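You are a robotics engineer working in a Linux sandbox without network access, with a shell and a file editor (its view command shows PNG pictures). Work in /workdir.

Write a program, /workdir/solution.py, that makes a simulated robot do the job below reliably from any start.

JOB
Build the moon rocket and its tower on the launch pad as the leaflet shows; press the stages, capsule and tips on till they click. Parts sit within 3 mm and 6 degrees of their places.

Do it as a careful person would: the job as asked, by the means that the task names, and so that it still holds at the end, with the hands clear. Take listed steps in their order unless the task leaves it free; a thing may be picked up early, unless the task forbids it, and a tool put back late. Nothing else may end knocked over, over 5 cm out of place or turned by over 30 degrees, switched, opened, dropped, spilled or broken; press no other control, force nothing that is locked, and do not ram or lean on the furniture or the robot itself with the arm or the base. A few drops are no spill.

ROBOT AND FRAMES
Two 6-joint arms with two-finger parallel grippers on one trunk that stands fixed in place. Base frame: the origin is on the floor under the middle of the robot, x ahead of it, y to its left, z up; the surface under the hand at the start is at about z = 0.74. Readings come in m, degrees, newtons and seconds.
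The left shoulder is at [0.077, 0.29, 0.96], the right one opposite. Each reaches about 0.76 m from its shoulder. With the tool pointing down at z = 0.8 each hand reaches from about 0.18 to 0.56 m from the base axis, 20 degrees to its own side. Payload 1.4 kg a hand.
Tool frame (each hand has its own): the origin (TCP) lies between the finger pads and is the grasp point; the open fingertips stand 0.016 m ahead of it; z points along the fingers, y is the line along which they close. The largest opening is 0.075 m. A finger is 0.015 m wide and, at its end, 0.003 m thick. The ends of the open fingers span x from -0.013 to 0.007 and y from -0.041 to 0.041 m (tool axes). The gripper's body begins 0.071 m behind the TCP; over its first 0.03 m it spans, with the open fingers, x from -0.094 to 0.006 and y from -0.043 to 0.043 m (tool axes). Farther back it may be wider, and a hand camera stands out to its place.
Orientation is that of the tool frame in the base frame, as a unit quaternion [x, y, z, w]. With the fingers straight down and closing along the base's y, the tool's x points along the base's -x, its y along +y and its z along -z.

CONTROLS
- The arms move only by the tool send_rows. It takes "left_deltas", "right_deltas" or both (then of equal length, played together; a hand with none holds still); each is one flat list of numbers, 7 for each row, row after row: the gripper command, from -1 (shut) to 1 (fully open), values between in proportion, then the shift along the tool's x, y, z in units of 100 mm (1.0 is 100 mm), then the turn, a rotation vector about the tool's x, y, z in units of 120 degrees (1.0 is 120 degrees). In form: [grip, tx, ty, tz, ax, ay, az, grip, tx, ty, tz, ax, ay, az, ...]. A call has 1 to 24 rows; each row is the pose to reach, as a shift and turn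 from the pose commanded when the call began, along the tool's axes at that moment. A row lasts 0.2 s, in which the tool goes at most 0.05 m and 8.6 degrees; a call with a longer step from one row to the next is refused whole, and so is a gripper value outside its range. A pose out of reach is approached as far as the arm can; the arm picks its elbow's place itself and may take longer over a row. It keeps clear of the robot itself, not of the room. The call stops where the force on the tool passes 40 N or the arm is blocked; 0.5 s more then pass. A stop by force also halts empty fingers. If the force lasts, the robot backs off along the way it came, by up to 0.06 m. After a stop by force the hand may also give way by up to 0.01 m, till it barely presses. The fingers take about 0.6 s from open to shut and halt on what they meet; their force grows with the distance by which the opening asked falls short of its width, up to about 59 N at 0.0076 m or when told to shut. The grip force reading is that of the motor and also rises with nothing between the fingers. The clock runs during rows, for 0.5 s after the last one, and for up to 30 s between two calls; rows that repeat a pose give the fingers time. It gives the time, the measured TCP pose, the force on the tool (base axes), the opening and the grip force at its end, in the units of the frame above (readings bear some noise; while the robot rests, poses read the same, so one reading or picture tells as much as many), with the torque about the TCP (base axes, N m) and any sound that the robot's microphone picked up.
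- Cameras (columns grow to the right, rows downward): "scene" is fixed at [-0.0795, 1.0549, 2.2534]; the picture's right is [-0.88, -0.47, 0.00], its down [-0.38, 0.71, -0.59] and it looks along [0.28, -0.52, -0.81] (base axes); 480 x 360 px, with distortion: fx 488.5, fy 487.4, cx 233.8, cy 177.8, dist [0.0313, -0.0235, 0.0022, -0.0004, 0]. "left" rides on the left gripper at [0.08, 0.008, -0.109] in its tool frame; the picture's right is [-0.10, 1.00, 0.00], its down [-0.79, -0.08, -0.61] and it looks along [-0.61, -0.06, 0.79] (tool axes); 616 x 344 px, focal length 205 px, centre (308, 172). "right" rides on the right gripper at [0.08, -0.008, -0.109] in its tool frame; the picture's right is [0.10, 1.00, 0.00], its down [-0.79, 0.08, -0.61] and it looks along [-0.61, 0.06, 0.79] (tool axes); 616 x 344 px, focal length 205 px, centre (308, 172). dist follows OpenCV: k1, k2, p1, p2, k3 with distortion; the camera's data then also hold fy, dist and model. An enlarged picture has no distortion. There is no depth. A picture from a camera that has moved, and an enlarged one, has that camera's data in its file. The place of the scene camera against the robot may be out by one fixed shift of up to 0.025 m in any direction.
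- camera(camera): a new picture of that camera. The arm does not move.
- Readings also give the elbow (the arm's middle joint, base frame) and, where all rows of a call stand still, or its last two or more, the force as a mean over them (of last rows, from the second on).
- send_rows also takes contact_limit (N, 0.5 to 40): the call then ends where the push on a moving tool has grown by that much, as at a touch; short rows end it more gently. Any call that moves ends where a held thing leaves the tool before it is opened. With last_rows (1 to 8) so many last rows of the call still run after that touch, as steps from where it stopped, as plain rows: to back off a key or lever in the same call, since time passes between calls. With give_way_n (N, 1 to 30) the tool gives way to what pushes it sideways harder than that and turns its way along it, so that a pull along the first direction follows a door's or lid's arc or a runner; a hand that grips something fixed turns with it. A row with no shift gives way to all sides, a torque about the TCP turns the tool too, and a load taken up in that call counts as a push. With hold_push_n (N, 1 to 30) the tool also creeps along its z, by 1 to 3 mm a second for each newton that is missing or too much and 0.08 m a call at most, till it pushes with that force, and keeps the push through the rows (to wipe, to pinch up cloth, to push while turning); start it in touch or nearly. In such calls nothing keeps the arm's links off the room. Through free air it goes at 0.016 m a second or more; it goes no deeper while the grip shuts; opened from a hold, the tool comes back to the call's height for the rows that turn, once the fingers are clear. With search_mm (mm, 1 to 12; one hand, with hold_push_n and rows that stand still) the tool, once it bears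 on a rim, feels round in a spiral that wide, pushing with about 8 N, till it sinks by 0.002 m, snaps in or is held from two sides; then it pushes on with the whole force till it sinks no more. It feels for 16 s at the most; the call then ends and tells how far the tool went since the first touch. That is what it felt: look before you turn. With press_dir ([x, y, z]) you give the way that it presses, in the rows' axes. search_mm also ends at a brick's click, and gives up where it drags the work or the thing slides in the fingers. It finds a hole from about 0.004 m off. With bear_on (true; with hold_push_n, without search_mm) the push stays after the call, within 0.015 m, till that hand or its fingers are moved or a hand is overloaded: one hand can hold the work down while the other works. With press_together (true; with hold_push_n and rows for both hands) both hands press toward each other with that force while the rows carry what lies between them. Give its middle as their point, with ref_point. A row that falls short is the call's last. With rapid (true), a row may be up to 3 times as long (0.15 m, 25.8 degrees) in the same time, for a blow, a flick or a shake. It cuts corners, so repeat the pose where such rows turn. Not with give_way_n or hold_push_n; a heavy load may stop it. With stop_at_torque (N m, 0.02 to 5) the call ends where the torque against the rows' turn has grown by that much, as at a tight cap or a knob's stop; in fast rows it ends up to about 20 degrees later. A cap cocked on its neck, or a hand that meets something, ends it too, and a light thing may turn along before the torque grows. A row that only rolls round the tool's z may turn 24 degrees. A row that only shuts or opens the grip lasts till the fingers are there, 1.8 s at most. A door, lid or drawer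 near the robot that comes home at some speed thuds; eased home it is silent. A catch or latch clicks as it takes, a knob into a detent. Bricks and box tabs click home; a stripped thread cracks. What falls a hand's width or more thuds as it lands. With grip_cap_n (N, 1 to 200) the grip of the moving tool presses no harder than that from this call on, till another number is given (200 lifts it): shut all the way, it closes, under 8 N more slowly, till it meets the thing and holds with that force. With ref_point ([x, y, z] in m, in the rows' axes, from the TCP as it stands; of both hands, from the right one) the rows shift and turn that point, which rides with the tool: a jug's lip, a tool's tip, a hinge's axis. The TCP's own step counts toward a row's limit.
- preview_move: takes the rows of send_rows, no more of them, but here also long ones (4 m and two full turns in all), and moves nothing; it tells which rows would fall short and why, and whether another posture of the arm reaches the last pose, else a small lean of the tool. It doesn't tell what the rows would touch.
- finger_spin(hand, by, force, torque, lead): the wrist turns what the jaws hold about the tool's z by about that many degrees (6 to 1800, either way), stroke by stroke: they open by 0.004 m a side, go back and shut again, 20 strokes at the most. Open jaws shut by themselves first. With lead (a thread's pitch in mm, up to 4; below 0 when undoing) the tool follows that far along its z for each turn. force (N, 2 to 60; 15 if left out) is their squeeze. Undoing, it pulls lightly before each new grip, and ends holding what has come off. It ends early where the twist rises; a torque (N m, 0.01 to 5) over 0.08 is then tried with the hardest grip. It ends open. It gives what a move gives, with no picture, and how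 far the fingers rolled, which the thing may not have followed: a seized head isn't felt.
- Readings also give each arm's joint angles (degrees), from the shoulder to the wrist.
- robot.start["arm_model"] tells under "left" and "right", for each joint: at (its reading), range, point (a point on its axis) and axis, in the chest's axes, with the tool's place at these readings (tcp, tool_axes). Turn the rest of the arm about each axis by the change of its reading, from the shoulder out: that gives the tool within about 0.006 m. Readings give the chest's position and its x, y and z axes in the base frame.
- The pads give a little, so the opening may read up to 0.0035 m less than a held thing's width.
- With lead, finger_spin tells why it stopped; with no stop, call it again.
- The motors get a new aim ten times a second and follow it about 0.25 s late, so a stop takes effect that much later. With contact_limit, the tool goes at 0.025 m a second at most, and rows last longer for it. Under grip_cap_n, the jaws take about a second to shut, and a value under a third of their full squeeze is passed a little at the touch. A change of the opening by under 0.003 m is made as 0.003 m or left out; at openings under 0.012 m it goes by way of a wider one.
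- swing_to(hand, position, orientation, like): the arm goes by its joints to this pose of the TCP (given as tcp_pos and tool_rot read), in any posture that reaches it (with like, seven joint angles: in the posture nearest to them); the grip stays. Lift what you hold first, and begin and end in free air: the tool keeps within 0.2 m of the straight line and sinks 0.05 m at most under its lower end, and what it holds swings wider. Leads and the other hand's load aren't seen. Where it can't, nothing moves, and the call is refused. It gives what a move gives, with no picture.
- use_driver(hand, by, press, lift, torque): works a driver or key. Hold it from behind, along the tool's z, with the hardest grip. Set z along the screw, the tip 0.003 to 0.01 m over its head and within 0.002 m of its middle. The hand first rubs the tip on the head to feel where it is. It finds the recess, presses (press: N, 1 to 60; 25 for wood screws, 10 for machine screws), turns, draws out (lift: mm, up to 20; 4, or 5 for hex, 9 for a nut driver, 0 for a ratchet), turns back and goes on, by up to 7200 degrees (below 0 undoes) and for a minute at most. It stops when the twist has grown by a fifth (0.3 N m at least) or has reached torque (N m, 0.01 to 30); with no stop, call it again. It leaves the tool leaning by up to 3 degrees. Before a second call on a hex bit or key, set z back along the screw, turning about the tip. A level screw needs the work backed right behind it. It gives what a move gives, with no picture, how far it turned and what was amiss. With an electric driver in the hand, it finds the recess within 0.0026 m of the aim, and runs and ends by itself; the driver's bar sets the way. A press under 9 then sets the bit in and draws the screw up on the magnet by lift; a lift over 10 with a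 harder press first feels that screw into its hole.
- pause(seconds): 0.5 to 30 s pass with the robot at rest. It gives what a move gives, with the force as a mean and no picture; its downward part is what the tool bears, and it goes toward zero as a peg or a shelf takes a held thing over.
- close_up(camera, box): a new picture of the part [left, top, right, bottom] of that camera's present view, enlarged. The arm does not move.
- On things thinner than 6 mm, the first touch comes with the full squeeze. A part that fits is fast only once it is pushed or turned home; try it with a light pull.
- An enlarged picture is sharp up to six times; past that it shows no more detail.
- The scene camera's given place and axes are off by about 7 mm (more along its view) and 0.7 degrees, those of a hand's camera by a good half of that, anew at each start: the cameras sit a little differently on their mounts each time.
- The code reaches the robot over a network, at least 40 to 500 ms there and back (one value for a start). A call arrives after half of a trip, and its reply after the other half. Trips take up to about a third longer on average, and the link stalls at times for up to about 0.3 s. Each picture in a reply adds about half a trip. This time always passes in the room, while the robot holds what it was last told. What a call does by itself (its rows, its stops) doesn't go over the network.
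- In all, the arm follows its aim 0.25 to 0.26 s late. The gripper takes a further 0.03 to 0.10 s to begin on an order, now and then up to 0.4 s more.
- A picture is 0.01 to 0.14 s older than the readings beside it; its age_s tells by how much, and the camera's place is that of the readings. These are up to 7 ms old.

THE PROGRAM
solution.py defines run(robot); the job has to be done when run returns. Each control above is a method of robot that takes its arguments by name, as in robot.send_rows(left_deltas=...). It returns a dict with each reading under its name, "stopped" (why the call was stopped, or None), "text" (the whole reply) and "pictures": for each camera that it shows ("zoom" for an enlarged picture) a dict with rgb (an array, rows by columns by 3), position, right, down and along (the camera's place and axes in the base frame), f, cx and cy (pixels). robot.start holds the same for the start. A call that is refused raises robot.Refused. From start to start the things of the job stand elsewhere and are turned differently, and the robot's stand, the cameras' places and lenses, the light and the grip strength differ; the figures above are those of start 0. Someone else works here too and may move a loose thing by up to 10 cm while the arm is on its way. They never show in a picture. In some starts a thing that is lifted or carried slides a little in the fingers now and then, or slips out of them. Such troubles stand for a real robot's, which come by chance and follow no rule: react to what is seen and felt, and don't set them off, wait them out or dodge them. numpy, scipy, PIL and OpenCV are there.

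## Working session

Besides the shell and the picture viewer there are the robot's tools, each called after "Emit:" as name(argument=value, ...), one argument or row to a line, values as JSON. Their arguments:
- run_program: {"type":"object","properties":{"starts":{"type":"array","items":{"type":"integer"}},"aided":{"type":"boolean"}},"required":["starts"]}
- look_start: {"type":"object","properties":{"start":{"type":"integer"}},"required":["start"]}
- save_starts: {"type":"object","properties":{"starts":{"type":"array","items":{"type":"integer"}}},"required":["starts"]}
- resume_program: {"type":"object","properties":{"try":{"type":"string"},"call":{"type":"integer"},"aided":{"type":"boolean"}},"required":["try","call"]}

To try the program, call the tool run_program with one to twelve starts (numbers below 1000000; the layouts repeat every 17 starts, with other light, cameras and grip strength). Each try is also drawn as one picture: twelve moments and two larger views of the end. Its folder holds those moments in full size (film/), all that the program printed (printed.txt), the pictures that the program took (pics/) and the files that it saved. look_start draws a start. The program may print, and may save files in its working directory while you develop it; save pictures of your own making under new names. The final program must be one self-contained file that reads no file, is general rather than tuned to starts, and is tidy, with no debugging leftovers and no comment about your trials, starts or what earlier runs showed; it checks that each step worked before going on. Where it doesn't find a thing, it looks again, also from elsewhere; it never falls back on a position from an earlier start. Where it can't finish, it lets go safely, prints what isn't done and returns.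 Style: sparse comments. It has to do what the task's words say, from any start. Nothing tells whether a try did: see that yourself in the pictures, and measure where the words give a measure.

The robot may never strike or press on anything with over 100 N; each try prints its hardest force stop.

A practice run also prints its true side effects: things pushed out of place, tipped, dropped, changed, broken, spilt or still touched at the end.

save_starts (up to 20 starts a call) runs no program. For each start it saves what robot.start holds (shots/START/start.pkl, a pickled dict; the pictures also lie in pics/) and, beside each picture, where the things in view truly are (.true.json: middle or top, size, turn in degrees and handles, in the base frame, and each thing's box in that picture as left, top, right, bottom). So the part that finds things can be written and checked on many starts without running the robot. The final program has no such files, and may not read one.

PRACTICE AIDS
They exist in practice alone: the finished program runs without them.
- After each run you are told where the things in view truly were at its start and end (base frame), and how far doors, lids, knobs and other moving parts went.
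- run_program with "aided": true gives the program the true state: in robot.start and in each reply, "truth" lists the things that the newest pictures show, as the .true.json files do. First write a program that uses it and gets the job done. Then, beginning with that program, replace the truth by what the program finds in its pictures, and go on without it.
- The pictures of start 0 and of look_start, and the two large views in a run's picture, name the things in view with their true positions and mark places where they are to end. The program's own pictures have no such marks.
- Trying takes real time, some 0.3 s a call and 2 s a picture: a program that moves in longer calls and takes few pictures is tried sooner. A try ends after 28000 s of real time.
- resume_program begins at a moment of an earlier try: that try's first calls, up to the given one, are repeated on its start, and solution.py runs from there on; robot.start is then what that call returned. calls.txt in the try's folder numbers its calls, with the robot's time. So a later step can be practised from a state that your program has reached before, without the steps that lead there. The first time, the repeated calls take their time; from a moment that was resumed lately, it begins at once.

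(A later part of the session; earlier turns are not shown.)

```bash
cd /workdir; cat solution.py; wc -l dev/*.py; cat dev/arm.py
```

```text
import sys,os,pickle
sys.path.insert(0,'/workdir/dev')
import devrun
from devrun import log
from job import *
def friction(robot):
    a=Arm(robot,'left'); b=Arm(robot,'right'); b.follow([PARK['right']]); rng=np.random.default_rng(0); out=[]
    for q0 in (rad([-17,40,66,60,-2,-15]),rad([-25,20,95,20,15,30])):
        a.follow([q0+rad([0,-8,0,0,0,0])]); q0=q0+rad([0,-8,0,0,0,0])
        down=np.linalg.solve(jacobian('left',q0),[0,0,-1,0,0,0]); sg=np.where(down>0,1,-1); sg[[0,4,5]]=1
        stroke=rad([0.8,1.5,1.2,1.5,1.2,1.2])*sg; band=rad([0.3,1.0,0.35,0.5,0.45,0.42])*sg
        S={'s1':[2*stroke]*2+[0*band]*2,'s3':[2*stroke]*2+[k*stroke for k in(1.33,.67,0,0)],'ease':[2*stroke]*2+[k*stroke for k in(1.2,.6,.2,0,0)],
           'fast':[4*stroke]*2+[k*stroke for k in(2,0,0)],
           'd8':[band*k*(-1)**i for i,k in enumerate(np.linspace(2.5,0.3,8))]+[0*band],'d14':[band*k*(-1)**i for i,k in enumerate(np.linspace(2.2,0.2,14))]+[0*band],
           'dd':[band*k*(-1)**i for i,k in enumerate(np.linspace(1.6,0.5,7)) for _ in (0,1)]+[0*band]}
        for name,rows in S.items():
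            for i in range(9):
                g=q0+rng.normal(size=6)*rad(0.15); a.send(g-np.array(rows)); out.append((name,q0,g,a.q))
    pickle.dump(out,open('log.pkl','wb'))
def crush(robot):
    job=Job(robot); job.survey()
    for kind in (BOOSTER,FIRST,YOKE,TAIL,TIP,SECOND,CAPSULE,SPIKE,TOWER):
        step=[s for s in STEPS if s.kind is kind][0]
        thing=[t for t in job.things if t.kind is kind][0]; move=job.plan(thing,step)
        if not move: continue
        arm=move.arm
        for o in job.arms:
            if o is not arm: job.park(o)
        grasp=move.start@move.H
        job.go(arm,grasp@shift(z=-BACK),job.widest(thing,grasp,move.width,(.002,.004,.006)))
        fit=job.measure(thing,[arm.look(apply(thing.T,kind.skin),14)])
        if not fit: continue
        grasp=alike(kind,fit.T,move.start)@move.H; arm.line(grasp,0.008); op=arm.opening
        for cap in (8,12,16,20,25,30,35,40,45,50,200):
            arm.send([arm.aim]*3,0,grip_cap_n=cap); log('CAP',kind.name,cap,'w %.1f'%(arm.width*1000),robot.last[arm.hand+'_gripper_force'],devrun.truth_of(kind.name,thing.T[:3,3]))
            if arm.width<move.width-0.005: break
        arm.grip(op); arm.line(grasp@shift(z=-BACK))
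def main(robot,job,cfg):
    s=int(os.getcwd().split('start')[-1])
    (friction if s in(1,4) else crush)(robot)
def run(robot): devrun.run(robot,main)
   178 dev/arm.py
    83 dev/devrun.py
    73 dev/dims.py
   238 dev/find.py
    52 dev/fitdims.py
    27 dev/geo.py
   254 dev/job.py
   206 dev/kin.py
   107 dev/parts.py
   244 dev/plan.py
   101 dev/rob.py
   108 dev/room.py
   230 dev/shapes.py
    11 dev/sol_dev.py
    26 dev/t1.py
    23 dev/t2.py
    10 dev/t3.py
    19 dev/t4.py
    20 dev/t5.py
    38 dev/t6.py
     5 dev/t7.py
    14 dev/t8.py
    14 dev/t9.py
    34 dev/tools.py
   155 dev/vis.py
  2270 total
from room import *

STIFFNESS = np.array([80.0, 80, 80, 10.5, 10.5, 10.5])
DRAG = rad([[-0.2, -0.85, -0.3, -0.35, -0.35, -0.4], [0.2, 0.5, 0.25, 0.35, 0.35, 0.4]])
OPEN = 0.075
WIDTH, HEIGHT, FOCAL = 616, 344, 205


class Arm:
    """One arm, driven in joint space; q is where the joints are, aim where they are told to be."""

    def __init__(self, robot, hand):
        self.robot, self.hand = robot, hand
        self.cal, self.eye = Calibration(hand), MOUNT[hand]
        self.q = read_joints(robot.start, hand)
        self.aim, self.play = self.q.copy(), np.zeros(6)
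        self.opening, self.width = OPEN, robot.start[hand + '_width']
        self.force, self.clicks, self.stopped = np.zeros(3), 0, None
        self.held, self.hold, self.cast, self.way = None, None, np.zeros(2), np.zeros(6)

    def tool(self, q=None):
        """The true pose of the TCP, now or at the given joint readings."""
        return (self.cal.camera(self.q, self.play) if q is None else self.cal.camera(q)) @ inv(self.eye)

    def joints(self, T):
        """Joint readings that bring the TCP to the true pose T."""
        q = ik(self.hand, inv(self.cal.base()) @ T @ (self.eye @ inv(self.cal.mount())))
        return q - self.cal.bend(q - self.cal.bend(q))

    def take(self, reply, path=()):
        for q in (*path, read_joints(reply, self.hand)):
            self.play = np.clip(self.play + (q - self.q) / PLAY, -1, 1)
            self.q = q
        self.width = reply[self.hand + '_width']
        self.force = np.array(reply.get(self.hand + '_mean force', reply[self.hand + '_contact_force']))
        self.clicks += 'click' in reply['text'].lower()
        self.stopped = reply['stopped']

    def send(self, aims, opening=None, **options):
        """One row for each set of joint angles. False if the robot stopped on the way."""
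        self.opening = self.opening if opening is None else float(np.clip(opening, 0, OPEN))
        aims = np.clip(aims, Q_MIN, Q_MAX)
        for chunk in np.array_split(aims, (len(aims) + 23) // 24):
            D = inv(fk(self.hand, self.aim)) @ fk(self.hand, chunk)
            rows = np.c_[np.full(len(D), 2 * self.opening / OPEN - 1), D[:, :3, 3] / 0.1, deg(logr(D[:, :3, :3])) / 120]
            reply = self.robot.send_rows(**{self.hand + '_deltas': rows.ravel().tolist()}, **options)
            far = np.abs(chunk[-1] - self.aim).max() > rad(4) and norm(reply[self.hand + '_contact_force']) < 5
            self.take(reply, chunk[:-1] + read_joints(reply, self.hand) - chunk[-1] if far and not reply['stopped'] else ())
            self.aim = self.q.copy() if self.stopped else chunk[-1]
            if self.stopped:
                return False
        return True

    def follow(self, path, speed=0.04, opening=None, **options):
        """Along a polyline of joint angles, at so many m a row, easing in and out and allowing for friction."""
        nodes = np.vstack([self.q, path])
        dense = np.vstack([nodes[:1]] + [np.linspace(a, b, 13)[1:] for a, b in zip(nodes, nodes[1:])])
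        T = fk(self.hand, dense)
        step = inv(T[:-1]) @ T[1:]
        length = np.maximum(norm(step[:, :3, 3], axis=1), norm(logr(step[:, :3, :3]), axis=1) * 0.04 / rad(7))
        along = np.r_[0, np.cumsum(length + 1e-9)]
        count = int(np.ceil(along[-1] / speed + 2))
        k = np.arange(count)
        pace = np.minimum(1, np.minimum((k + 0.7) / 2, (count - k - 0.5) / 2.5))
        at = np.cumsum(pace) / pace.sum() * along[-1]
        qs = np.stack([np.interp(at, along, column) for column in dense.T], 1)
        lead, aims = self.aim - self.q, []
        for a, b in zip(np.vstack([self.q, qs]), qs):
            wanted = np.where(b > a, DRAG[1], DRAG[0])
            lead = lead + (wanted - lead) * np.minimum(1, np.abs(b - a) / rad(0.05))
            aims.append(b + lead)
        self.way = np.where(np.abs(nodes[-1] - nodes[-2]) > rad(0.1), np.sign(nodes[-1] - nodes[-2]), 0)
        return self.send(self.spaced(aims), opening, **options)

    def spaced(self, aims):
        """The same aims, with rows put in where a step would be too long."""
        out = [self.aim]
        for aim in aims:
            step = gap(fk(self.hand, out[-1]), fk(self.hand, aim))
            n = int(max(norm(step[:3]) / 0.047, norm(step[3:]) / rad(8.1)) + 1)
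            out += list(np.linspace(out[-1], aim, n + 1)[1:])
        return np.array(out[1:])

    def line(self, T, speed=0.02, opening=None, **options):
        A = self.tool()
        step = gap(A, T)
        count = int(norm(step[:3]) / 0.015) + 1
        path = self.joints(np.array([moved(A, step * k / count) for k in range(1, count + 1)]))
        path = path[~np.isnan(path).any(1)]
        return len(path) > 0 and self.follow(path + self.slack(path[-1]), speed, opening, **options)

    def settle(self, T, within=0.0005, tries=3):
        """Works the TCP to the pose against the joints' friction."""
        for _ in range(tries):
            goal = self.joints(T)
            if np.isnan(goal).any() or norm(gap(self.tool(), T) * np.repeat([1, 0.04], 3)) < within:
                break
            link = self.q + self.cal.p[24:30] * self.play
            matters = np.abs(goal - link) * (norm(jacobian(self.hand, self.q)[:3], axis=0) + 0.03) > within / 3
            way = np.sign(goal - link)
            lead = np.where(way == self.way, self.aim - self.q, np.where(way > 0, DRAG[1], DRAG[0]))
            self.way = np.where(matters, way, self.way)
            self.send(self.spaced([np.where(matters, goal + self.slack(goal) + lead, self.aim)] * 2))

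    def push(self, T, forces, **options):
        """Aims so far beyond the pose that the TCP presses there with each of the forces in turn."""
        q = self.joints(T)
        torques = np.array(forces) @ jacobian(self.hand, q, (T @ self.hold)[:3, 3] if self.held else None)[:3]
        self.way = np.zeros(6)
        return self.send(self.spaced(q + torques / STIFFNESS + DRAG.mean(0)), **options)

    def slack(self, q):
        """What a joint has to go beyond q for its link to get there."""
        return -self.cal.p[24:30] * np.sign(q - self.q - self.cal.p[24:30] * self.play)

    def grip(self, opening, rows=2):
        return self.send([self.aim] * rows, opening)

    def picture(self, centre=(WIDTH / 2, HEIGHT / 2), zoom=1.0):
        if zoom < 1.05:
            picture = self.robot.camera(camera=self.hand)['pictures'][self.hand]
        else:
            half = np.array([WIDTH, HEIGHT]) / zoom / 2
            centre = np.clip(centre, half, (WIDTH, HEIGHT) - half)
            picture = self.robot.close_up(camera=self.hand, box=[*(centre - half).tolist(), *(centre + half).tolist()])['pictures']['zoom']
        view = View(picture, self.cal.camera(self.q, self.play), self.cast)
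        view.near = [(gripper_shape(self.width), view.T @ inv(self.eye), -0.0015)]
        return view

    def pixels(self, P, C=None):
        P = apply(inv(self.cal.camera(self.q, self.play) if C is None else C), P)
        return P[..., :2] / np.maximum(P[..., 2:], 0.01) * FOCAL + (WIDTH / 2, HEIGHT / 2)

    def look(self, P, margin=8, most=6.0):
        """The most enlarged picture that holds the points."""
        uv = np.clip(self.pixels(P), 0, (WIDTH, HEIGHT))
        low, high = uv.min(0) - margin, uv.max(0) + margin
        return self.picture((low + high) / 2, min(most, *((WIDTH, HEIGHT) / (high - low))))

    def tiles(self):
        return [self.picture((u, v), 2.2) for v in (78, 200) for u in (173, 443)]

    def recalibrate(self, views):
        """Sharpens the calibration by the mat's grid, where these fresh pictures show it."""
        found = grid_pose(views, views[0].T)
        if found and norm(gap(views[0].T, found[0])[3:]) < rad(1.5):
            self.cal.seen.append((self.q, self.play, *found))
            self.cal.fit()
        return [v.posed(self.cal.camera(self.q, self.play)) for v in views]

    def calibrate(self, stops):
        """First calibration from the pictures of several stops. Returns those pictures, placed by the grid."""
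        grids = [None] * len(stops)
        for k in [*range(len(stops))] * 2:
            q, play, views = stops[k]
            found = None if grids[k] else grid_pose(views, self.cal.camera(q, play))
            if found and (found[1] > 0.02 or self.cal.seen):
                grids[k] = found
                self.cal.seen.append((q, play, *found))
                self.cal.fit()
        out = []
        for (q, play, views), found in zip(stops, grids):
            C = self.cal.camera(q, play)
            error = gap(C, found[0] if found else C)
            out += [v.posed(moved(C, np.r_[wrap(error[:2], 0.01), error[2:]])) for v in views]
        fingers, bare = gripper_shape(self.width), [v.posed(np.eye(4)) for v in out[:12]]
        for v in bare:
            v.near = []
        self.eye = inv(fit_pose(fingers, inv(self.eye), bare, (0.004,) * 3 + (0.012,) * 3, 0.009).T)
        self.cast = colour_cast(out)
        for v in out:
            v.cast, v.near = self.cast, [(fingers, v.T @ inv(self.eye), -0.0015)]
        return out

    def shift_frame(self, step):
        self.cal.seen = [(q, play, shift(*step) @ C, *rest) for q, play, C, *rest in self.cal.seen]
        self.cal.p[:2] += step
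        self.cal.mean[:2] += step
```

```bash
cd /workdir; cat dev/job.py; cat dev/plan.py
```

```text
from plan import *

SURVEY = {'left': [[15, 0, 100, 70, -10, 35], [-40, 20, 80, 80, -30, 105], [25, 30, 65, 80, -10, 100],
                   [20, 30, 60, 80, 0, -40], [30, 25, 80, 75, 35, -100], [-20, -15, 110, 55, 0, -80]],
          'right': [[10, 5, 95, 75, -15, 10], [5, -5, 115, 60, -35, 100], [45, -5, 115, 20, 10, 100],
                    [15, 20, 75, 80, 10, -30], [35, 30, 70, 80, 25, -95], [5, 25, 75, 70, 5, -80]]}
PARK = {'left': rad([50, -20, 115, 50, 0, 0]), 'right': rad([-12, -25, 120, 55, 0, 0])}


class Step:
    """A step of the leaflet, in mm: the seat on the pad, how deep the part goes on, from how high it comes down."""

    def __init__(self, kind, seat, entry, rise, hosts, clicks=False):
        self.kind, self.seat, self.entry, self.rise = kind, turn(2, rad(seat[3])) @ shift(*np.array(seat[:3]) * MM), entry * MM, rise * MM
        self.hosts, self.clicks = hosts, clicks


STEPS = [Step(TAIL, (0, 0, 0, 0), 10.5, 40, [PAD]),
         *(Step(FIN, (0, 36, 0, yaw), 30, 55, [TAIL]) for yaw in (0, 180)),
         *(Step(BOOSTER, (36, 0, 0, yaw), 11.4, 65, [PAD]) for yaw in (0, 180)),
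         Step(FIRST, (0, 0, 38, 0), 10, 115, [TAIL], True),
         Step(YOKE, (0, 0, 122, 0), 26, 50, [FIRST]),
         *(Step(TIP, (x, y, 126, 0), 11, 50, [BOOSTER], True) for x, y in PINS),
         Step(SECOND, (0, 0, 136, 0), 12, 45, [FIRST], True),
         Step(CAPSULE, (0, 0, 182, 0), 9, 35, [SECOND], True),
         Step(SPIKE, (0, 0, 209, 0), 7, 30, [CAPSULE]),
         Step(TOWER, (*SOCKET, 0, 0), 13.6, 40, [PAD])]


class Thing:
    def __init__(self, kind, T):
        self.kind, self.T, self.step = kind, T, None


class Setback(Exception):
    """A move went wrong; it is planned anew."""


def alike(kind, T, like):
    """Of the poses in which the part looks as it does at T, the one nearest to the other pose."""
    D = inv(T) @ like
    angle = np.arctan2(D[1, 0] - D[0, 1], D[0, 0] + D[1, 1])
    return T @ turn(2, angle - wrap(angle, 2 * np.pi / kind.fold) if kind.fold else angle)


def arm_body(arm):
    body, around = Shape(), unit([p for p in product((-1, 0, 1), repeat=3) if any(p)])
    for P, radii in ((hand_points(arm.tool(), OPEN), HAND[:, 3]), (limb_points(arm, arm.q), LIMB_RADII)):
        P = (P[:, None] + radii[:, None, None] * around).reshape(-1, 3)
        body.solid(P[np.argmax(P @ around.T, 0)] / MM)
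    return body.done(), np.eye(4)


class Job:
    def __init__(self, robot):
        self.arms = [Arm(robot, hand) for hand in BASE]
        self.things, self.room, self.pad = [], None, None

    def survey(self):
        self.arms[1].follow([PARK['right']])
        views, corner = [], None
        for arm in self.arms:
            stops = []
            for q in SURVEY[arm.hand]:
                arm.follow([rad(q)])
                stops.append((arm.q, arm.play, arm.tiles()))
            arm.follow([PARK[arm.hand]])
            seen = arm.calibrate(stops)
            own = mat_corner(seen)
            corner = own if corner is None else corner
            arm.shift_frame(corner - own)
            views += [v.posed(shift(*(corner - own)) @ v.T) for v in seen]
        self.room = Room(corner)
        self.room.find_leaflet(views)
        self.room.find_cloth(views)
        for kind, fit in Search(self.room, views, (0, -1), (1, 1)).find(KIT):
            self.things.append(Thing(kind, kind.resting(fit.T, self.room)))
            if kind in (FIN, TOWER):
                self.room.fixtures.append((FIN_STAND if kind is FIN else TOWER_STAND, self.things[-1].T))
        self.pad = next(t for t in self.things if t.kind is PAD)

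    def bodies(self, *skip):
        return [(t.kind.shape, t.T) for t in self.things if t not in skip and t.T is not None]

    def space(self, arm, *skip):
        robot = [(TRUNK, arm.cal.base())] + [arm_body(a) for a in self.arms if a is not arm] if arm else []
        return Space(self.room, self.bodies(*skip) + self.room.fixtures + self.room.leaflet + robot)

    def go(self, arm, goal, opening=None):
        """Through free air to the joint angles or the pose."""
        goal = arm.joints(goal) if goal.ndim > 1 else goal
        if opening is not None and abs(opening - arm.opening) > 0.001:
            arm.opening = opening
        way = None if np.isnan(goal).any() else self.space(arm, arm.held).route(arm, goal)
        if way is None:
            raise Setback('no free way')
        if not arm.follow(way, 0.03 if arm.held else 0.04):
            raise Setback('stopped on the way: ' + arm.stopped)

    def park(self, arm):
        if np.abs(arm.q - PARK[arm.hand]).max() > rad(5):
            self.go(arm, PARK[arm.hand])

    def plan(self, thing, step, shunned=()):
        spaces, where = {None: self.space(None, thing)}, [arm.q for arm in self.arms]
        for arm in self.arms:
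            arm.q = PARK[arm.hand]
        for arm in self.arms:
            spaces[arm] = self.space(arm, thing)
            spaces[arm, 'robot'] = Space(self.room, [(TRUNK, arm.cal.base())] + [arm_body(a) for a in self.arms if a is not arm])
        for arm, q in zip(self.arms, where):
            arm.q = q
        return Planner(self.arms, thing.kind, spaces).plan(thing.T, self.pad.T @ step.seat, step.rise, 0.3 * step.clicks, shunned)

    def screens(self, *skip):
        return [(shape, T, -0.001) for shape, T in self.bodies(*skip)]

    def measure(self, thing, views, reach=0.006, loose=0.004):
        """Fits a loose part to fresh pictures; None where it is not seen near its last place."""
        kind = thing.kind
        fit = fit_pose(kind.shape, thing.T, views, (loose, loose, 0.0008, 0.03, 0.03, 30 * loose), reach, self.screens(thing))
        return fit if fit.score > kind.need and fit.count > 40 else None

    def widest(self, thing, T, width, gaps):
        """The opening that leaves the fingers most room on both their sides."""
        openings = np.minimum(width + 2 * np.array(gaps), OPEN)
        space = self.space(None, thing)
        free = np.min([space.hand(np.tile(T @ shift(z=-back), (len(gaps), 1, 1)), openings, floor=4) for back in (0, 0.01, 0.025)], 0)
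        return openings[np.argmax(np.minimum(free, (openings - width) / 2))]

    def pick(self, thing, move):
        arm, kind, gaps = move.arm, thing.kind, (0.002, 0.003, 0.004, 0.006, 0.008, 0.01)
        grasp = move.start @ move.H
        self.go(arm, grasp @ shift(z=-BACK), self.widest(thing, grasp, move.width, gaps))
        wide = arm.recalibrate([arm.picture(arm.pixels(apply(thing.T, kind.shape.middle)), 2.0)])
        fit = self.measure(thing, [arm.look(apply(thing.T, kind.skin), 14)])
        if not fit:
            raise Setback('the %s is not where it was' % kind.name)
        thing.T = alike(kind, fit.T, move.start)
        grasp = thing.T @ move.H
        arm.line(grasp @ shift(z=-0.02), 0.012)
        fit = self.measure(thing, [arm.look(apply(thing.T, kind.skin), 10)], 0.003, 0.002)
        if not fit:
            raise Setback('the %s is not where it was' % kind.name)
        thing.T = alike(kind, fit.T, move.start)
        grasp = thing.T @ move.H
        arm.line(grasp @ shift(z=-0.003), 0.006)
        arm.settle(grasp, 0.0008)
        arm.grip(0)
        if not -0.005 < arm.width - move.width < 0.003:
            arm.grip(min(OPEN, move.width + 0.01))
            arm.line(grasp @ shift(z=-BACK))
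            raise Setback('the fingers closed beside the ' + kind.name)
        arm.held, arm.hold = thing, inv(arm.tool()) @ thing.T
        arm.hold = shift(y=(inv(move.H) - arm.hold)[1, 3]) @ arm.hold
        arm.line(shift(z=LIFT) @ grasp, 0.008)
        arm.line(shift(z=LIFT + 0.01) @ grasp @ shift(z=-0.025))
        self.check_hold(arm, [arm.look(apply(arm.tool() @ arm.hold, kind.skin), 10)])

    def check_hold(self, arm, views, reach=0.004):
        """Measures how the part sits in the fingers."""
        thing, T = arm.held, arm.tool()
        spread = np.array([0.002, 0.0005, 0.002, 0.015, 0.06, 0.015])
        fit = fit_pose(thing.kind.shape, T @ arm.hold, views, spread, reach, self.screens(thing), axes=T[:3, :3])
        if fit.score < 0.6 * thing.kind.need:
            raise Setback('the %s has slipped' % thing.kind.name)
        arm.hold = inv(T) @ alike(thing.kind, fit.T, T @ arm.hold)

    def let_go(self, arm):
        thing, T = arm.held, arm.tool()
        thing.T, arm.held = T @ arm.hold, None
        arm.grip(self.widest(thing, T, arm.width + 0.002, (0.002, 0.003, 0.004, 0.006)), 3)
        arm.line(T @ shift(z=-BACK), 0.012)

    def set_down(self, move):
        arm, thing = move.arm, move.arm.held
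        end = alike(thing.kind, move.end, move.end @ move.H @ arm.hold) @ inv(arm.hold)
        self.go(arm, shift(z=LIFT + 0.01) @ end @ shift(z=-0.025))
        arm.recalibrate([arm.picture(arm.pixels(apply(move.end, thing.kind.shape.middle)), 2.0)])
        self.check_hold(arm, [arm.look(apply(arm.tool() @ arm.hold, thing.kind.skin), 10)])
        end = alike(thing.kind, move.end, end @ arm.hold) @ inv(arm.hold)
        arm.line(shift(z=0.003) @ end, 0.008)
        arm.settle(end, 0.001, 2)
        self.let_go(arm)
        thing.T = shift(*(thing.T[:3, 3] - move.end[:3, 3]) * (1, 1, 0)) @ move.rest

    def assembly(self):
        return [t for t in self.things if t.step or t is self.pad]

    def sight_pad(self, arm):
        """The pad's pose as the arm sees it from where it is."""
        built = self.assembly()
        group = Group([(t.kind.shape, inv(self.pad.T) @ t.T) for t in built], np.zeros(3))
        views = arm.recalibrate([arm.look(np.vstack([apply(t.T, t.kind.skin) for t in built]), 12)])
        held = [(arm.held.kind.shape, arm.tool() @ arm.hold, -0.002)] if arm.held else []
        fit = fit_pose(group, self.pad.T, views, (0.004, 0.004, 0.002, 0.008, 0.008, 0.03), 0.008, self.screens(arm.held, *built) + held, 500)
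        if fit.score < 0.25:
            raise Setback('the pad is not where it was')
        for t in built:
            t.T = fit.T @ inv(self.pad.T) @ t.T if t is not self.pad else t.T
        self.pad.T = fit.T
        return fit.T

    def seat(self, step, move):
        arm, thing, kind = move.arm, move.arm.held, step.kind
        spin = inv(self.pad.T @ step.seat) @ alike(kind, move.end, move.end @ move.H @ arm.hold)
        self.go(arm, shift(z=step.rise) @ self.pad.T @ step.seat @ spin @ inv(arm.hold))
        goal = self.sight_pad(arm) @ step.seat @ spin
        self.check_hold(arm, [arm.look(apply(arm.tool() @ arm.hold, kind.skin), 10)])
        if step.rise > 0.06:
            arm.line(shift(z=step.rise) @ goal @ inv(arm.hold), 0.005)
        host = min((t for t in self.assembly() if t.kind in step.hosts), key=lambda t: norm((t.T - goal)[:2, 3]))
        nominal = self.pad.T @ (host.step.seat if host.step else np.eye(4))
        arm.line(shift(z=step.entry + 0.006) @ goal @ inv(arm.hold), 0.01)
        for _ in range(4):
            focus = np.vstack([apply(arm.tool() @ arm.hold, kind.skin), apply(goal, kind.skin[kind.skin[:, 2] < 0.02])])
            views = [arm.look(focus, 14)]
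            self.check_hold(arm, views, 0.002)
            held = [(kind.shape, arm.tool() @ arm.hold, -0.001)]
            fit = fit_pose(host.kind.shape, host.T, views, (0.0015, 0.0015, 0.0004, 0.006, 0.006, 0.03 if host.step else 0.005), 0.003, self.screens(thing, host) + held)
            host.T = fit.T
            aim = alike(host.kind, host.T, nominal) @ inv(nominal) @ goal
            hover = shift(z=step.entry + 0.004) @ aim @ inv(arm.hold)
            error = gap(arm.tool() @ arm.hold, hover @ arm.hold)
            if norm(error[:2]) < 0.0005 and norm(error[3:]) < rad(1):
                break
            arm.settle(hover, 0.0004, 3)
        end = aim @ inv(arm.hold)
        arm.line(end, 0.003)
        clicks = arm.clicks
        for force in (4, 8) + (14, 20, 26, 32) * step.clicks:
            arm.push(end, [-EZ * f for f in (force - 3, force, force, force)])
            if arm.clicks > clicks:
                break
        arm.push(arm.tool(), [-EZ * f for f in (force / 2, 1, 0)])
        self.let_go(arm)
        thing.step = step
        fit = fit_pose(kind.shape, thing.T, [arm.look(apply(thing.T, kind.skin), 14)], (0.002,) * 3 + (0.03,) * 3, 0.004, self.screens(thing))
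        thing.T = fit.T

    def do(self, step):
        for _ in range(6):
            loose = sorted((t for t in self.things if t.kind is step.kind and not t.step), key=lambda t: norm((t.T - self.pad.T)[:2, 3]))
            thing, move = next(((t, m) for t in loose for m in [self.plan(t, step)] if m), (None, None))
            if not move:
                return False
            for arm in self.arms:
                if arm is not move.arm:
                    self.park(arm)
            self.pick(thing, move)
            if move.rest is None:
                self.seat(step, move)
                return True
            self.set_down(move)
from find import *
from arm import *

TRUNK = Shape().box(-200, 140, -420, 420, 0, 950, False).done()
BACK, LIFT = 0.05, 0.018
HOP = 1.0


def hand_spheres():
    """Rows of x, y, z and radius in the tool's frame, and the side to which the opening moves the sphere."""
    rows = []
    for z in (16, 12.5, 9, 5, 1, -3, -8, -13, -19, -26, -34, -43, -53, -62):
        thick = np.interp(z, (-55, -12.5, 16), (25.5, 7.7, 2.9)) / 2
        far = np.interp(z, (-52, -45, -35, -25, -15, -5, 5, 17.5), (-95, -80, -61, -48, -37, -28, -19, -8))
        for t in np.linspace(0, 1, 4 if z > 10 else 6):
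            r = max(1.45, thick * (1 - 0.5 * t))
            rows += [((6 - r) * (1 - t) + (far + r) * t, side * r, z, r, side / MM) for side in (-1, 1)]
    rows += [(x, y, -79, 15, 0) for x in np.linspace(-83, -5, 5) for y in np.linspace(-32, 32, 4)]
    rows += [(-44, 0, z, 36, 0) for z in range(-110, -200, -28)] + [(x, 0, -125, 15, 0) for x in (0, 20, 40, 60)]
    return np.array(rows + [(89, y, -121, 26, 0) for y in (-8, 8)]) * MM


HAND = hand_spheres()
LIMB_RADII = np.array([50, 42, 42, 42, 42, 47, 35, 35, 35, 35, 35]) * MM


def hand_points(T, opening):
    columns = np.concatenate([T[..., :3, :], T[..., :3, 1:2] * np.asarray(opening)[..., None, None] / 2], -1)
    return np.swapaxes(columns @ np.c_[HAND[:, :3], np.ones(len(HAND)), HAND[:, 4]].T, -1, -2)


def limb_points(arm, q):
    """Centres of spheres along the forearm and the wrist."""
    F = arm.cal.base() @ np.stack(frames(arm.hand, q + arm.cal.p[6:12])[2:5:2])
    forearm = [(0, 0, 0)] + [(-FORE_OFF, 0, z) for z in np.linspace(0.04, FORE, 5)]
    return np.concatenate([apply(F[0], forearm), apply(F[1], np.outer(np.linspace(-0.07, 0.07, 5), EX))], -2)


class Space:
    """The room and the bodies in it, as obstacles."""

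    def __init__(self, room, bodies):
        self.room = room
        self.bodies = [(shape, inv(T), P.min(0), P.max(0)) for shape, T in bodies for P in [apply(T, shape.points)]]

    def clearance(self, P, radii, most=0.02, floor=2.5):
        """The least distance of each set of spheres; that from the floor counts so many times, or not at all."""
        radii = radii + np.zeros(P.shape[1])
        lows, highs = P - radii[:, None] - most, P + radii[:, None] + most
        d = np.minimum((P[..., 2] - self.room.floor(P, 0.003) - radii) * floor, most) if floor else np.full(P.shape[:2], most)
        lowest, highest = lows.min((0, 1), initial=9), highs.max((0, 1), initial=-9)
        for shape, back, low, high in self.bodies:
            if (lowest < high).all() and (highest > low).all():
                near = lows[..., 2] < high[2]
                for k in (0, 1):
                    near &= (lows[..., k] < high[k]) & (highs[..., k] > low[k])
                i, j = np.divmod(np.flatnonzero(near), len(radii))
                if len(i):
                    d[i, j] = np.minimum(d[i, j], shape.distance(apply(back, P[i, j])) - radii[j])
        return d.min(-1)

    def hand(self, T, opening, **options):
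        opening = np.broadcast_to(opening, len(T))
        return np.concatenate([self.clearance(hand_points(T[k:k + 200], opening[k:k + 200]), HAND[:, 3], **options)
                               for k in range(0, len(T) + 1, 200)])

    def along(self, arm, qs):
        """Clearance of the whole arm and of what it holds, at each set of joint angles."""
        T, options = arm.tool(qs), dict(most=0.03, floor=1)
        d = np.minimum(self.hand(T, max(arm.opening, arm.width), **options), self.clearance(limb_points(arm, qs), LIMB_RADII, **options))
        if arm.held:
            d = np.minimum(d, self.clearance(apply(T @ arm.hold, arm.held.kind.skin), 0.0, **options))
        return d

    def route(self, arm, goal):
        """Joint angles to pass on a free way to the goal; None if there is none."""
        ends, rng = np.array([arm.q, goal]), np.random.default_rng(1)
        T = arm.tool(ends)
        tight = self.along(arm, ends) - 0.001
        vias = [[q] for q in ends]
        for q, Te, out in zip(ends, T, vias):
            for height in (0.04, 0.09, 0.16):
                out += [arm.joints(shift(z=height) @ Te), arm.joints(shift(z=height / 2) @ Te @ shift(z=-height / 2))]
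            out += [q + (rad([0, -10, 90, 70, 0, 0]) - q) * (0, k, k, k, k, 0) for k in (0.3, 0.6, 1)]
            out += [q + rng.normal(rad([0, -12, -8, 0, 0, 0]), rad([15, 10, 12, 15, 15, 25])) for _ in range(8)]
        known = {}

        def slack(a, b):
            if (id(a), id(b)) not in known:
                qs = np.linspace(a, b, int(np.abs(b - a).max() / rad(2.5)) + 2)
                apart = norm(arm.tool(qs)[:, None, :3, 3] - T[:, :3, 3], axis=2) + 0.05 * np.abs(qs[:, None] - ends).max(2)
                known[id(a), id(b)] = (self.along(arm, qs) - np.minimum((tight + 0.15 * apart).min(1), 0.025)).min()
            return known[id(a), id(b)]

        ways = [[vias[0][0], a, b, vias[1][0]] for a, b in product(*vias) if min(joint_room(a), joint_room(b)) >= 0]
        ways.sort(key=lambda way: norm(np.diff(way, axis=0) * (1, 1, 1, 0.6, 0.5, 0.4), axis=1).sum())
        for least in (0, -0.006):
            for way in ways:
                if all(slack(way[k], way[k + 1]) >= least for k in (0, 2, 1)):
                    return way[1:]
        return None


class Holds:
    """Ways to hold a kind of part: poses of the tool in the part's frame, with the width and a cost for each.

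    A grip is (x, y, lowest z, highest z, direction of closing, width, heights to aim at, cost), in mm and degrees."""

    def __init__(self, kind, grips, steepest, on_pad=((-1, 6), (-1, 11)), askew=()):
        found = []
        for x, y, low, high, closing, width, heights, cost in grips:
            line = np.array([(x, y, z) for z in np.arange(low + 0.25, high, 0.5)]) * MM
            for z, tilt, (across, depth) in product(heights, np.arange(-steepest, steepest + 1, 7.5), on_pad):
                H = shift(x * MM, y * MM, z * MM) @ turn(2, rad(closing - 90)) @ turn(1, rad(180 + tilt)) @ shift(-across * MM, 0, -depth * MM)
                u, _, w = apply(inv(H), line).T / MM
                touch = 0.5 * ((u > -8) & (u < 5.5) & (w > -10) & (w < 16)).sum()
                if touch >= 6:
                    found.append((H, width * MM, cost + 0.5 * np.exp((6 - touch) / 3) + 0.04 * max(0, depth - 9) * abs(np.sin(rad(tilt)))))
        for angle, side, tilt, (across, depth) in product(askew, (-1, 1), (0, 15, -15, 30, -30, 37.5, -37.5, -45, -52.5), on_pad[1:]):
            for A in turn(0, rad([side * angle, side * angle + 180])):
                P = kind.shape.points[np.abs(kind.shape.points[:, 0]) < 1e-6]
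                along = P @ A[:3, 1]
                middle = (P[along < along.min() + 1e-4].mean(0) + P[along > along.max() - 1e-4].mean(0)) / 2
                found.append((shift(*middle) @ A @ turn(1, rad(90 + tilt)) @ shift(-across * MM, 0, -depth * MM), np.ptp(along), 0.5 + 0.04 * depth))
        H, width, cost = map(np.array, zip(*found))
        keep = np.ones(len(H), bool)
        for back in (0, 0.01, 0.025):
            free = kind.shape.distance(hand_points(H @ shift(z=-back), width + 0.001)) - HAND[:, 3]
            keep &= (free > 0.006 * (HAND[:, 4] == 0)).all(1)
        self.H, self.width, self.cost = H[keep], width[keep], cost[keep]
        self.spins = turn(2, np.linspace(0, 2 * np.pi, kind.fold or 24, endpoint=False))


HOLDS = {
    TAIL: Holds(TAIL, [(0, 0, 0, 48, c, 44, (28, 38), 0.001 * abs(c)) for c in (-50, -25, 0, 25, 50)], 90),
    FIN: Holds(FIN, [(0, y, 12, top, c, 4, (top - 18, top - 10), 0) for y, top in ((-2, 54), (6, 46), (14, 36)) for c in (0, 180)], 45),
    BOOSTER: Holds(BOOSTER, [(0, 17, 12, 122, c, 25, (100, 112), 0) for c in (0, 180)] + [(0, 0, 12, 122, 90, 59, (35, 75, 95, 112), 0.15)]
                   + [(0, 0, 12, 122, 90 + c, 25 + 34 * np.cos(rad(c)), (35, 70, 105), 0.5 + abs(c) / 40) for c in (-16, -8, 8, 16)], 90),
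    FIRST: Holds(FIRST, [(0, 0, 10, 84, 90, 44, (45, 62, 75), 0), (0, 0, 84, 108, 90, 24, (92, 99), 0.1)], 105),
    YOKE: Holds(YOKE, [(0, 0, 0, 14, c, 44, (7, 9, 11), 0.005 * abs(c - 90)) for c in (75, 90, 105)], 45),
    TIP: Holds(TIP, [(0, 0, 0, 14, 90, 25, (7, 9, 11), 0)], 135, ((-1, 6), (-1, 11), (-1, 13)), (45, 67, 90)),
    SECOND: Holds(SECOND, [(0, 0, 26, 46, 90, 35, (36, 40), 0), (0, 0, 0, 14, 90, 44, (7, 10), 0.15)], 135, askew=(65, 90)),
    CAPSULE: Holds(CAPSULE, [(0, 0, 0, 11, 90, 35, (5.5, 7, 9), 0), (0, 0, 27, 34, 90, 7, (31, 33), 0.8)], 135, askew=(90,)),
    SPIKE: Holds(SPIKE, [(0, 0, 0, 16, 90, 15, (8, 11), 0)], 135, ((-1, 6), (-1, 11), (-1, 13), (2.5, 13), (-5, 13)), (75, 90)),
    TOWER: Holds(TOWER, [(0, 0, 0, 170, 90, 22, (115, 140, 158), 0)], 90),
}
LEANS = {TIP: (7, 14, 21), SPIKE: (4, 8), CAPSULE: (10, 20, 30), SECOND: (7, 14)}


class Planner:
    """Chooses the arm and hold that take a part to its seat, by way of free spots on the mat where needed."""

    def __init__(self, arms, kind, spaces):
        self.arms, self.kind, self.holds, self.spaces = arms, kind, HOLDS[kind], spaces

    def rate(self, poses, rise=LIFT, tight=0.004, press=0.0, among=True):
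        """The cost of each arm's being at each of the part's poses with each hold."""
        holds, around = self.holds, self.spaces[None]
        cost = np.full((len(poses), len(self.arms), len(holds.H)), np.inf)
        level = poses[:, 2, :3] @ holds.H[:, :3, 1].T
        i, j = np.nonzero((poses[:, 2, :3] @ holds.H[:, :3, 2].T < -0.25) & (np.abs(level) < 0.55) & among)
        T = poses[i] @ holds.H[j]
        lowest = T[:, 2, :3] @ HAND[:, :3].T + T[:, 2, 3:] + np.outer(T[:, 2, 1] * holds.width[j] / 2, HAND[:, 4]) - HAND[:, 3]
        keep = lowest.min(1) > around.room.floor(poses[i, :3, 3], -0.03) - 0.002
        i, j, T = i[keep], j[keep], T[keep]
        q = np.array([arm.joints(T) for arm in self.arms])
        keep = (joint_room(q) > rad(5)).any(0)
        i, j, T, q, free = i[keep], j[keep], T[keep], q[:, keep], np.full(keep.sum(), 1.0)
        for up, back, widen in ((0, 0, 0.004), (0, 0, 0), (0, 0.015, 0.004), (0, 0.04, 0.004), (LIFT, 0, 0)):
            free = np.minimum(free, around.hand(shift(z=up) @ T @ shift(z=-back), holds.width[j] + widen))
            keep = free > 0.0003
            i, j, T, q, free = i[keep], j[keep], T[keep], q[:, keep], free[keep]
        for a, arm in enumerate(self.arms):
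            room = joint_room(np.array([q[a], arm.joints(T @ shift(z=-BACK)), arm.joints(shift(z=rise) @ T)])).min(0)
            k = np.nonzero(room > rad(4))[0]
            limbs = limb_points(arm, q[a, k])
            wide = np.minimum(self.spaces[arm].clearance(limbs, LIMB_RADII, floor=1), self.spaces[arm, 'robot'].hand(T[k], holds.width[j[k]], floor=0))
            lever = norm(limbs[:, 5, :2] - poses[i[k], :2, 3], axis=1)
            cost[i[k], a, j[k]] = (1.5 * np.exp(-free[k] / tight) + 0.8 * np.exp((rad(4) - room[k]) / rad(7)) + 2 * level[i[k], j[k]] ** 2
                                   + 0.3 * (1 + T[k, 2, 2]) + press * (lever / 0.1) ** 2 + np.where(wide > 0.004, np.exp(-np.abs(wide) / 0.005), np.inf))
        return cost.reshape(len(poses), -1)

    def spots(self, count):
        space = self.spaces[None]
        P = lattice(space.room.low + 0.03, space.room.high - 0.025, 0.01, MAT_Z + 0.012).reshape(-1, 3)
        free = space.clearance(P[:, None], 0.0, 0.08, 0)
        between = np.mean([arm.cal.base()[:3, 3] + BASE[arm.hand] for arm in self.arms], 0) + 0.32 * EX
        worth = np.where(free > norm(self.kind.shape.high[:2]) * 0.75 + 0.014, free - 0.2 * norm((P - between)[:, :2], axis=1), -np.inf)
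        out = []
        while len(out) < count and worth.max() > -np.inf:
            out.append((*P[np.argmax(worth), :2], MAT_Z))
            worth[norm(P - P[np.argmax(worth)], axis=1) < 0.045] = -np.inf
        return out

    def stopovers(self, spot, rest):
        """For each way to rest at the spot: the costs of picking up and of setting down, and the poses to set down."""
        kind, spins, upright = self.kind, self.holds.spins, rest[2, 2] > 0.99
        yaws = np.arange(0, 2 * np.pi / (kind.fold or 24) - 0.01 if upright else 6.28, rad(22.5 if upright else 30))
        states = shift(*spot) @ turn(2, yaws) @ rest
        free = self.spaces[None].clearance(apply(states, kind.skin) + EZ * 0.001, 0.0, floor=0)
        out = []
        for state, room in zip(states[free > 0.008], free[free > 0.008]):
            poses = state @ spins
            pick = self.rate(poses) + np.exp(-room / 0.006)
            place = pick
            for lean in LEANS.get(kind, ()) if upright else ():
                for side in (-1, 1):
                    tipped = turn(1, rad(side * lean))
                    leaning = shift(z=-apply(tipped, kind.shape.points)[:, 2].min()) @ state @ spins @ tipped
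                    flat = (side * self.holds.H[:, 0, 2] > 0.7) & (place.min(0).reshape(len(self.arms), -1).min(0) > 1)
                    place = np.vstack([place, self.rate(leaning, among=flat) + 0.8 * (lean / LEANS[kind][-1]) ** 2])
                    poses = np.concatenate([poses, leaning])
            out.append((pick.min(0), place.min(0), poses[place.argmin(0)], state))
        return out

    def plan(self, T, seat, rise, press, shunned=()):
        """The first move: arm, hold, the part's pose as it is taken and as it is left, and how it will rest."""
        kind, spins = self.kind, self.holds.spins
        if not kind.fold and T[2, 2] < 0.99:
            T = frame_z(T[:3, 2], -EZ, T[:3, 3])
        fee = HOP + np.tile(self.holds.cost, len(self.arms))
        start, end = self.rate(T @ spins), self.rate(seat @ spins, rise, 0.0025, press)
        stops = [(np.full(len(fee), np.inf), end.min(0), (seat @ spins)[end.argmin(0)], None)]
        batches = [(spot, kind.rests[0]) for spot in self.spots(10)] + [(spot, rest) for rest in kind.rests[1:2] for spot in self.spots(4)]
        for k in range(len(batches) + 1):
            pick, place, onward = np.array([s[0] for s in stops]), np.array([s[1] for s in stops]), np.r_[0, [np.inf] * (len(stops) - 1)]
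            for _ in range(3):
                onward[1:] = (pick + fee + (place + onward[:, None]).min(0)).min(1)[1:]
            total = start.min(0) + fee + (place + onward[:, None]).min(0)
            total[list(shunned)] += 2
            if k == len(batches) or total.min() < 2.1 + (0.9 + 0.1 * k) * (k > 2):
                break
            stops += self.stopovers(*batches[k])
        best = np.argmin(total)
        if np.isinf(total[best]):
            return None
        stop = stops[np.argmin(place[:, best] + onward)]
        a, j = divmod(best, len(self.holds.H))
        return Move(self.arms[a], best, self.holds.H[j], self.holds.width[j], (T @ spins)[np.argmin(start[:, best])], stop[2][best], stop[3], total[best])


class Move:
    def __init__(self, arm, number, H, width, start, end, rest, cost):
        self.arm, self.number, self.H, self.width, self.start, self.end, self.rest, self.cost = arm, number, H, width, start, end, rest, cost
```

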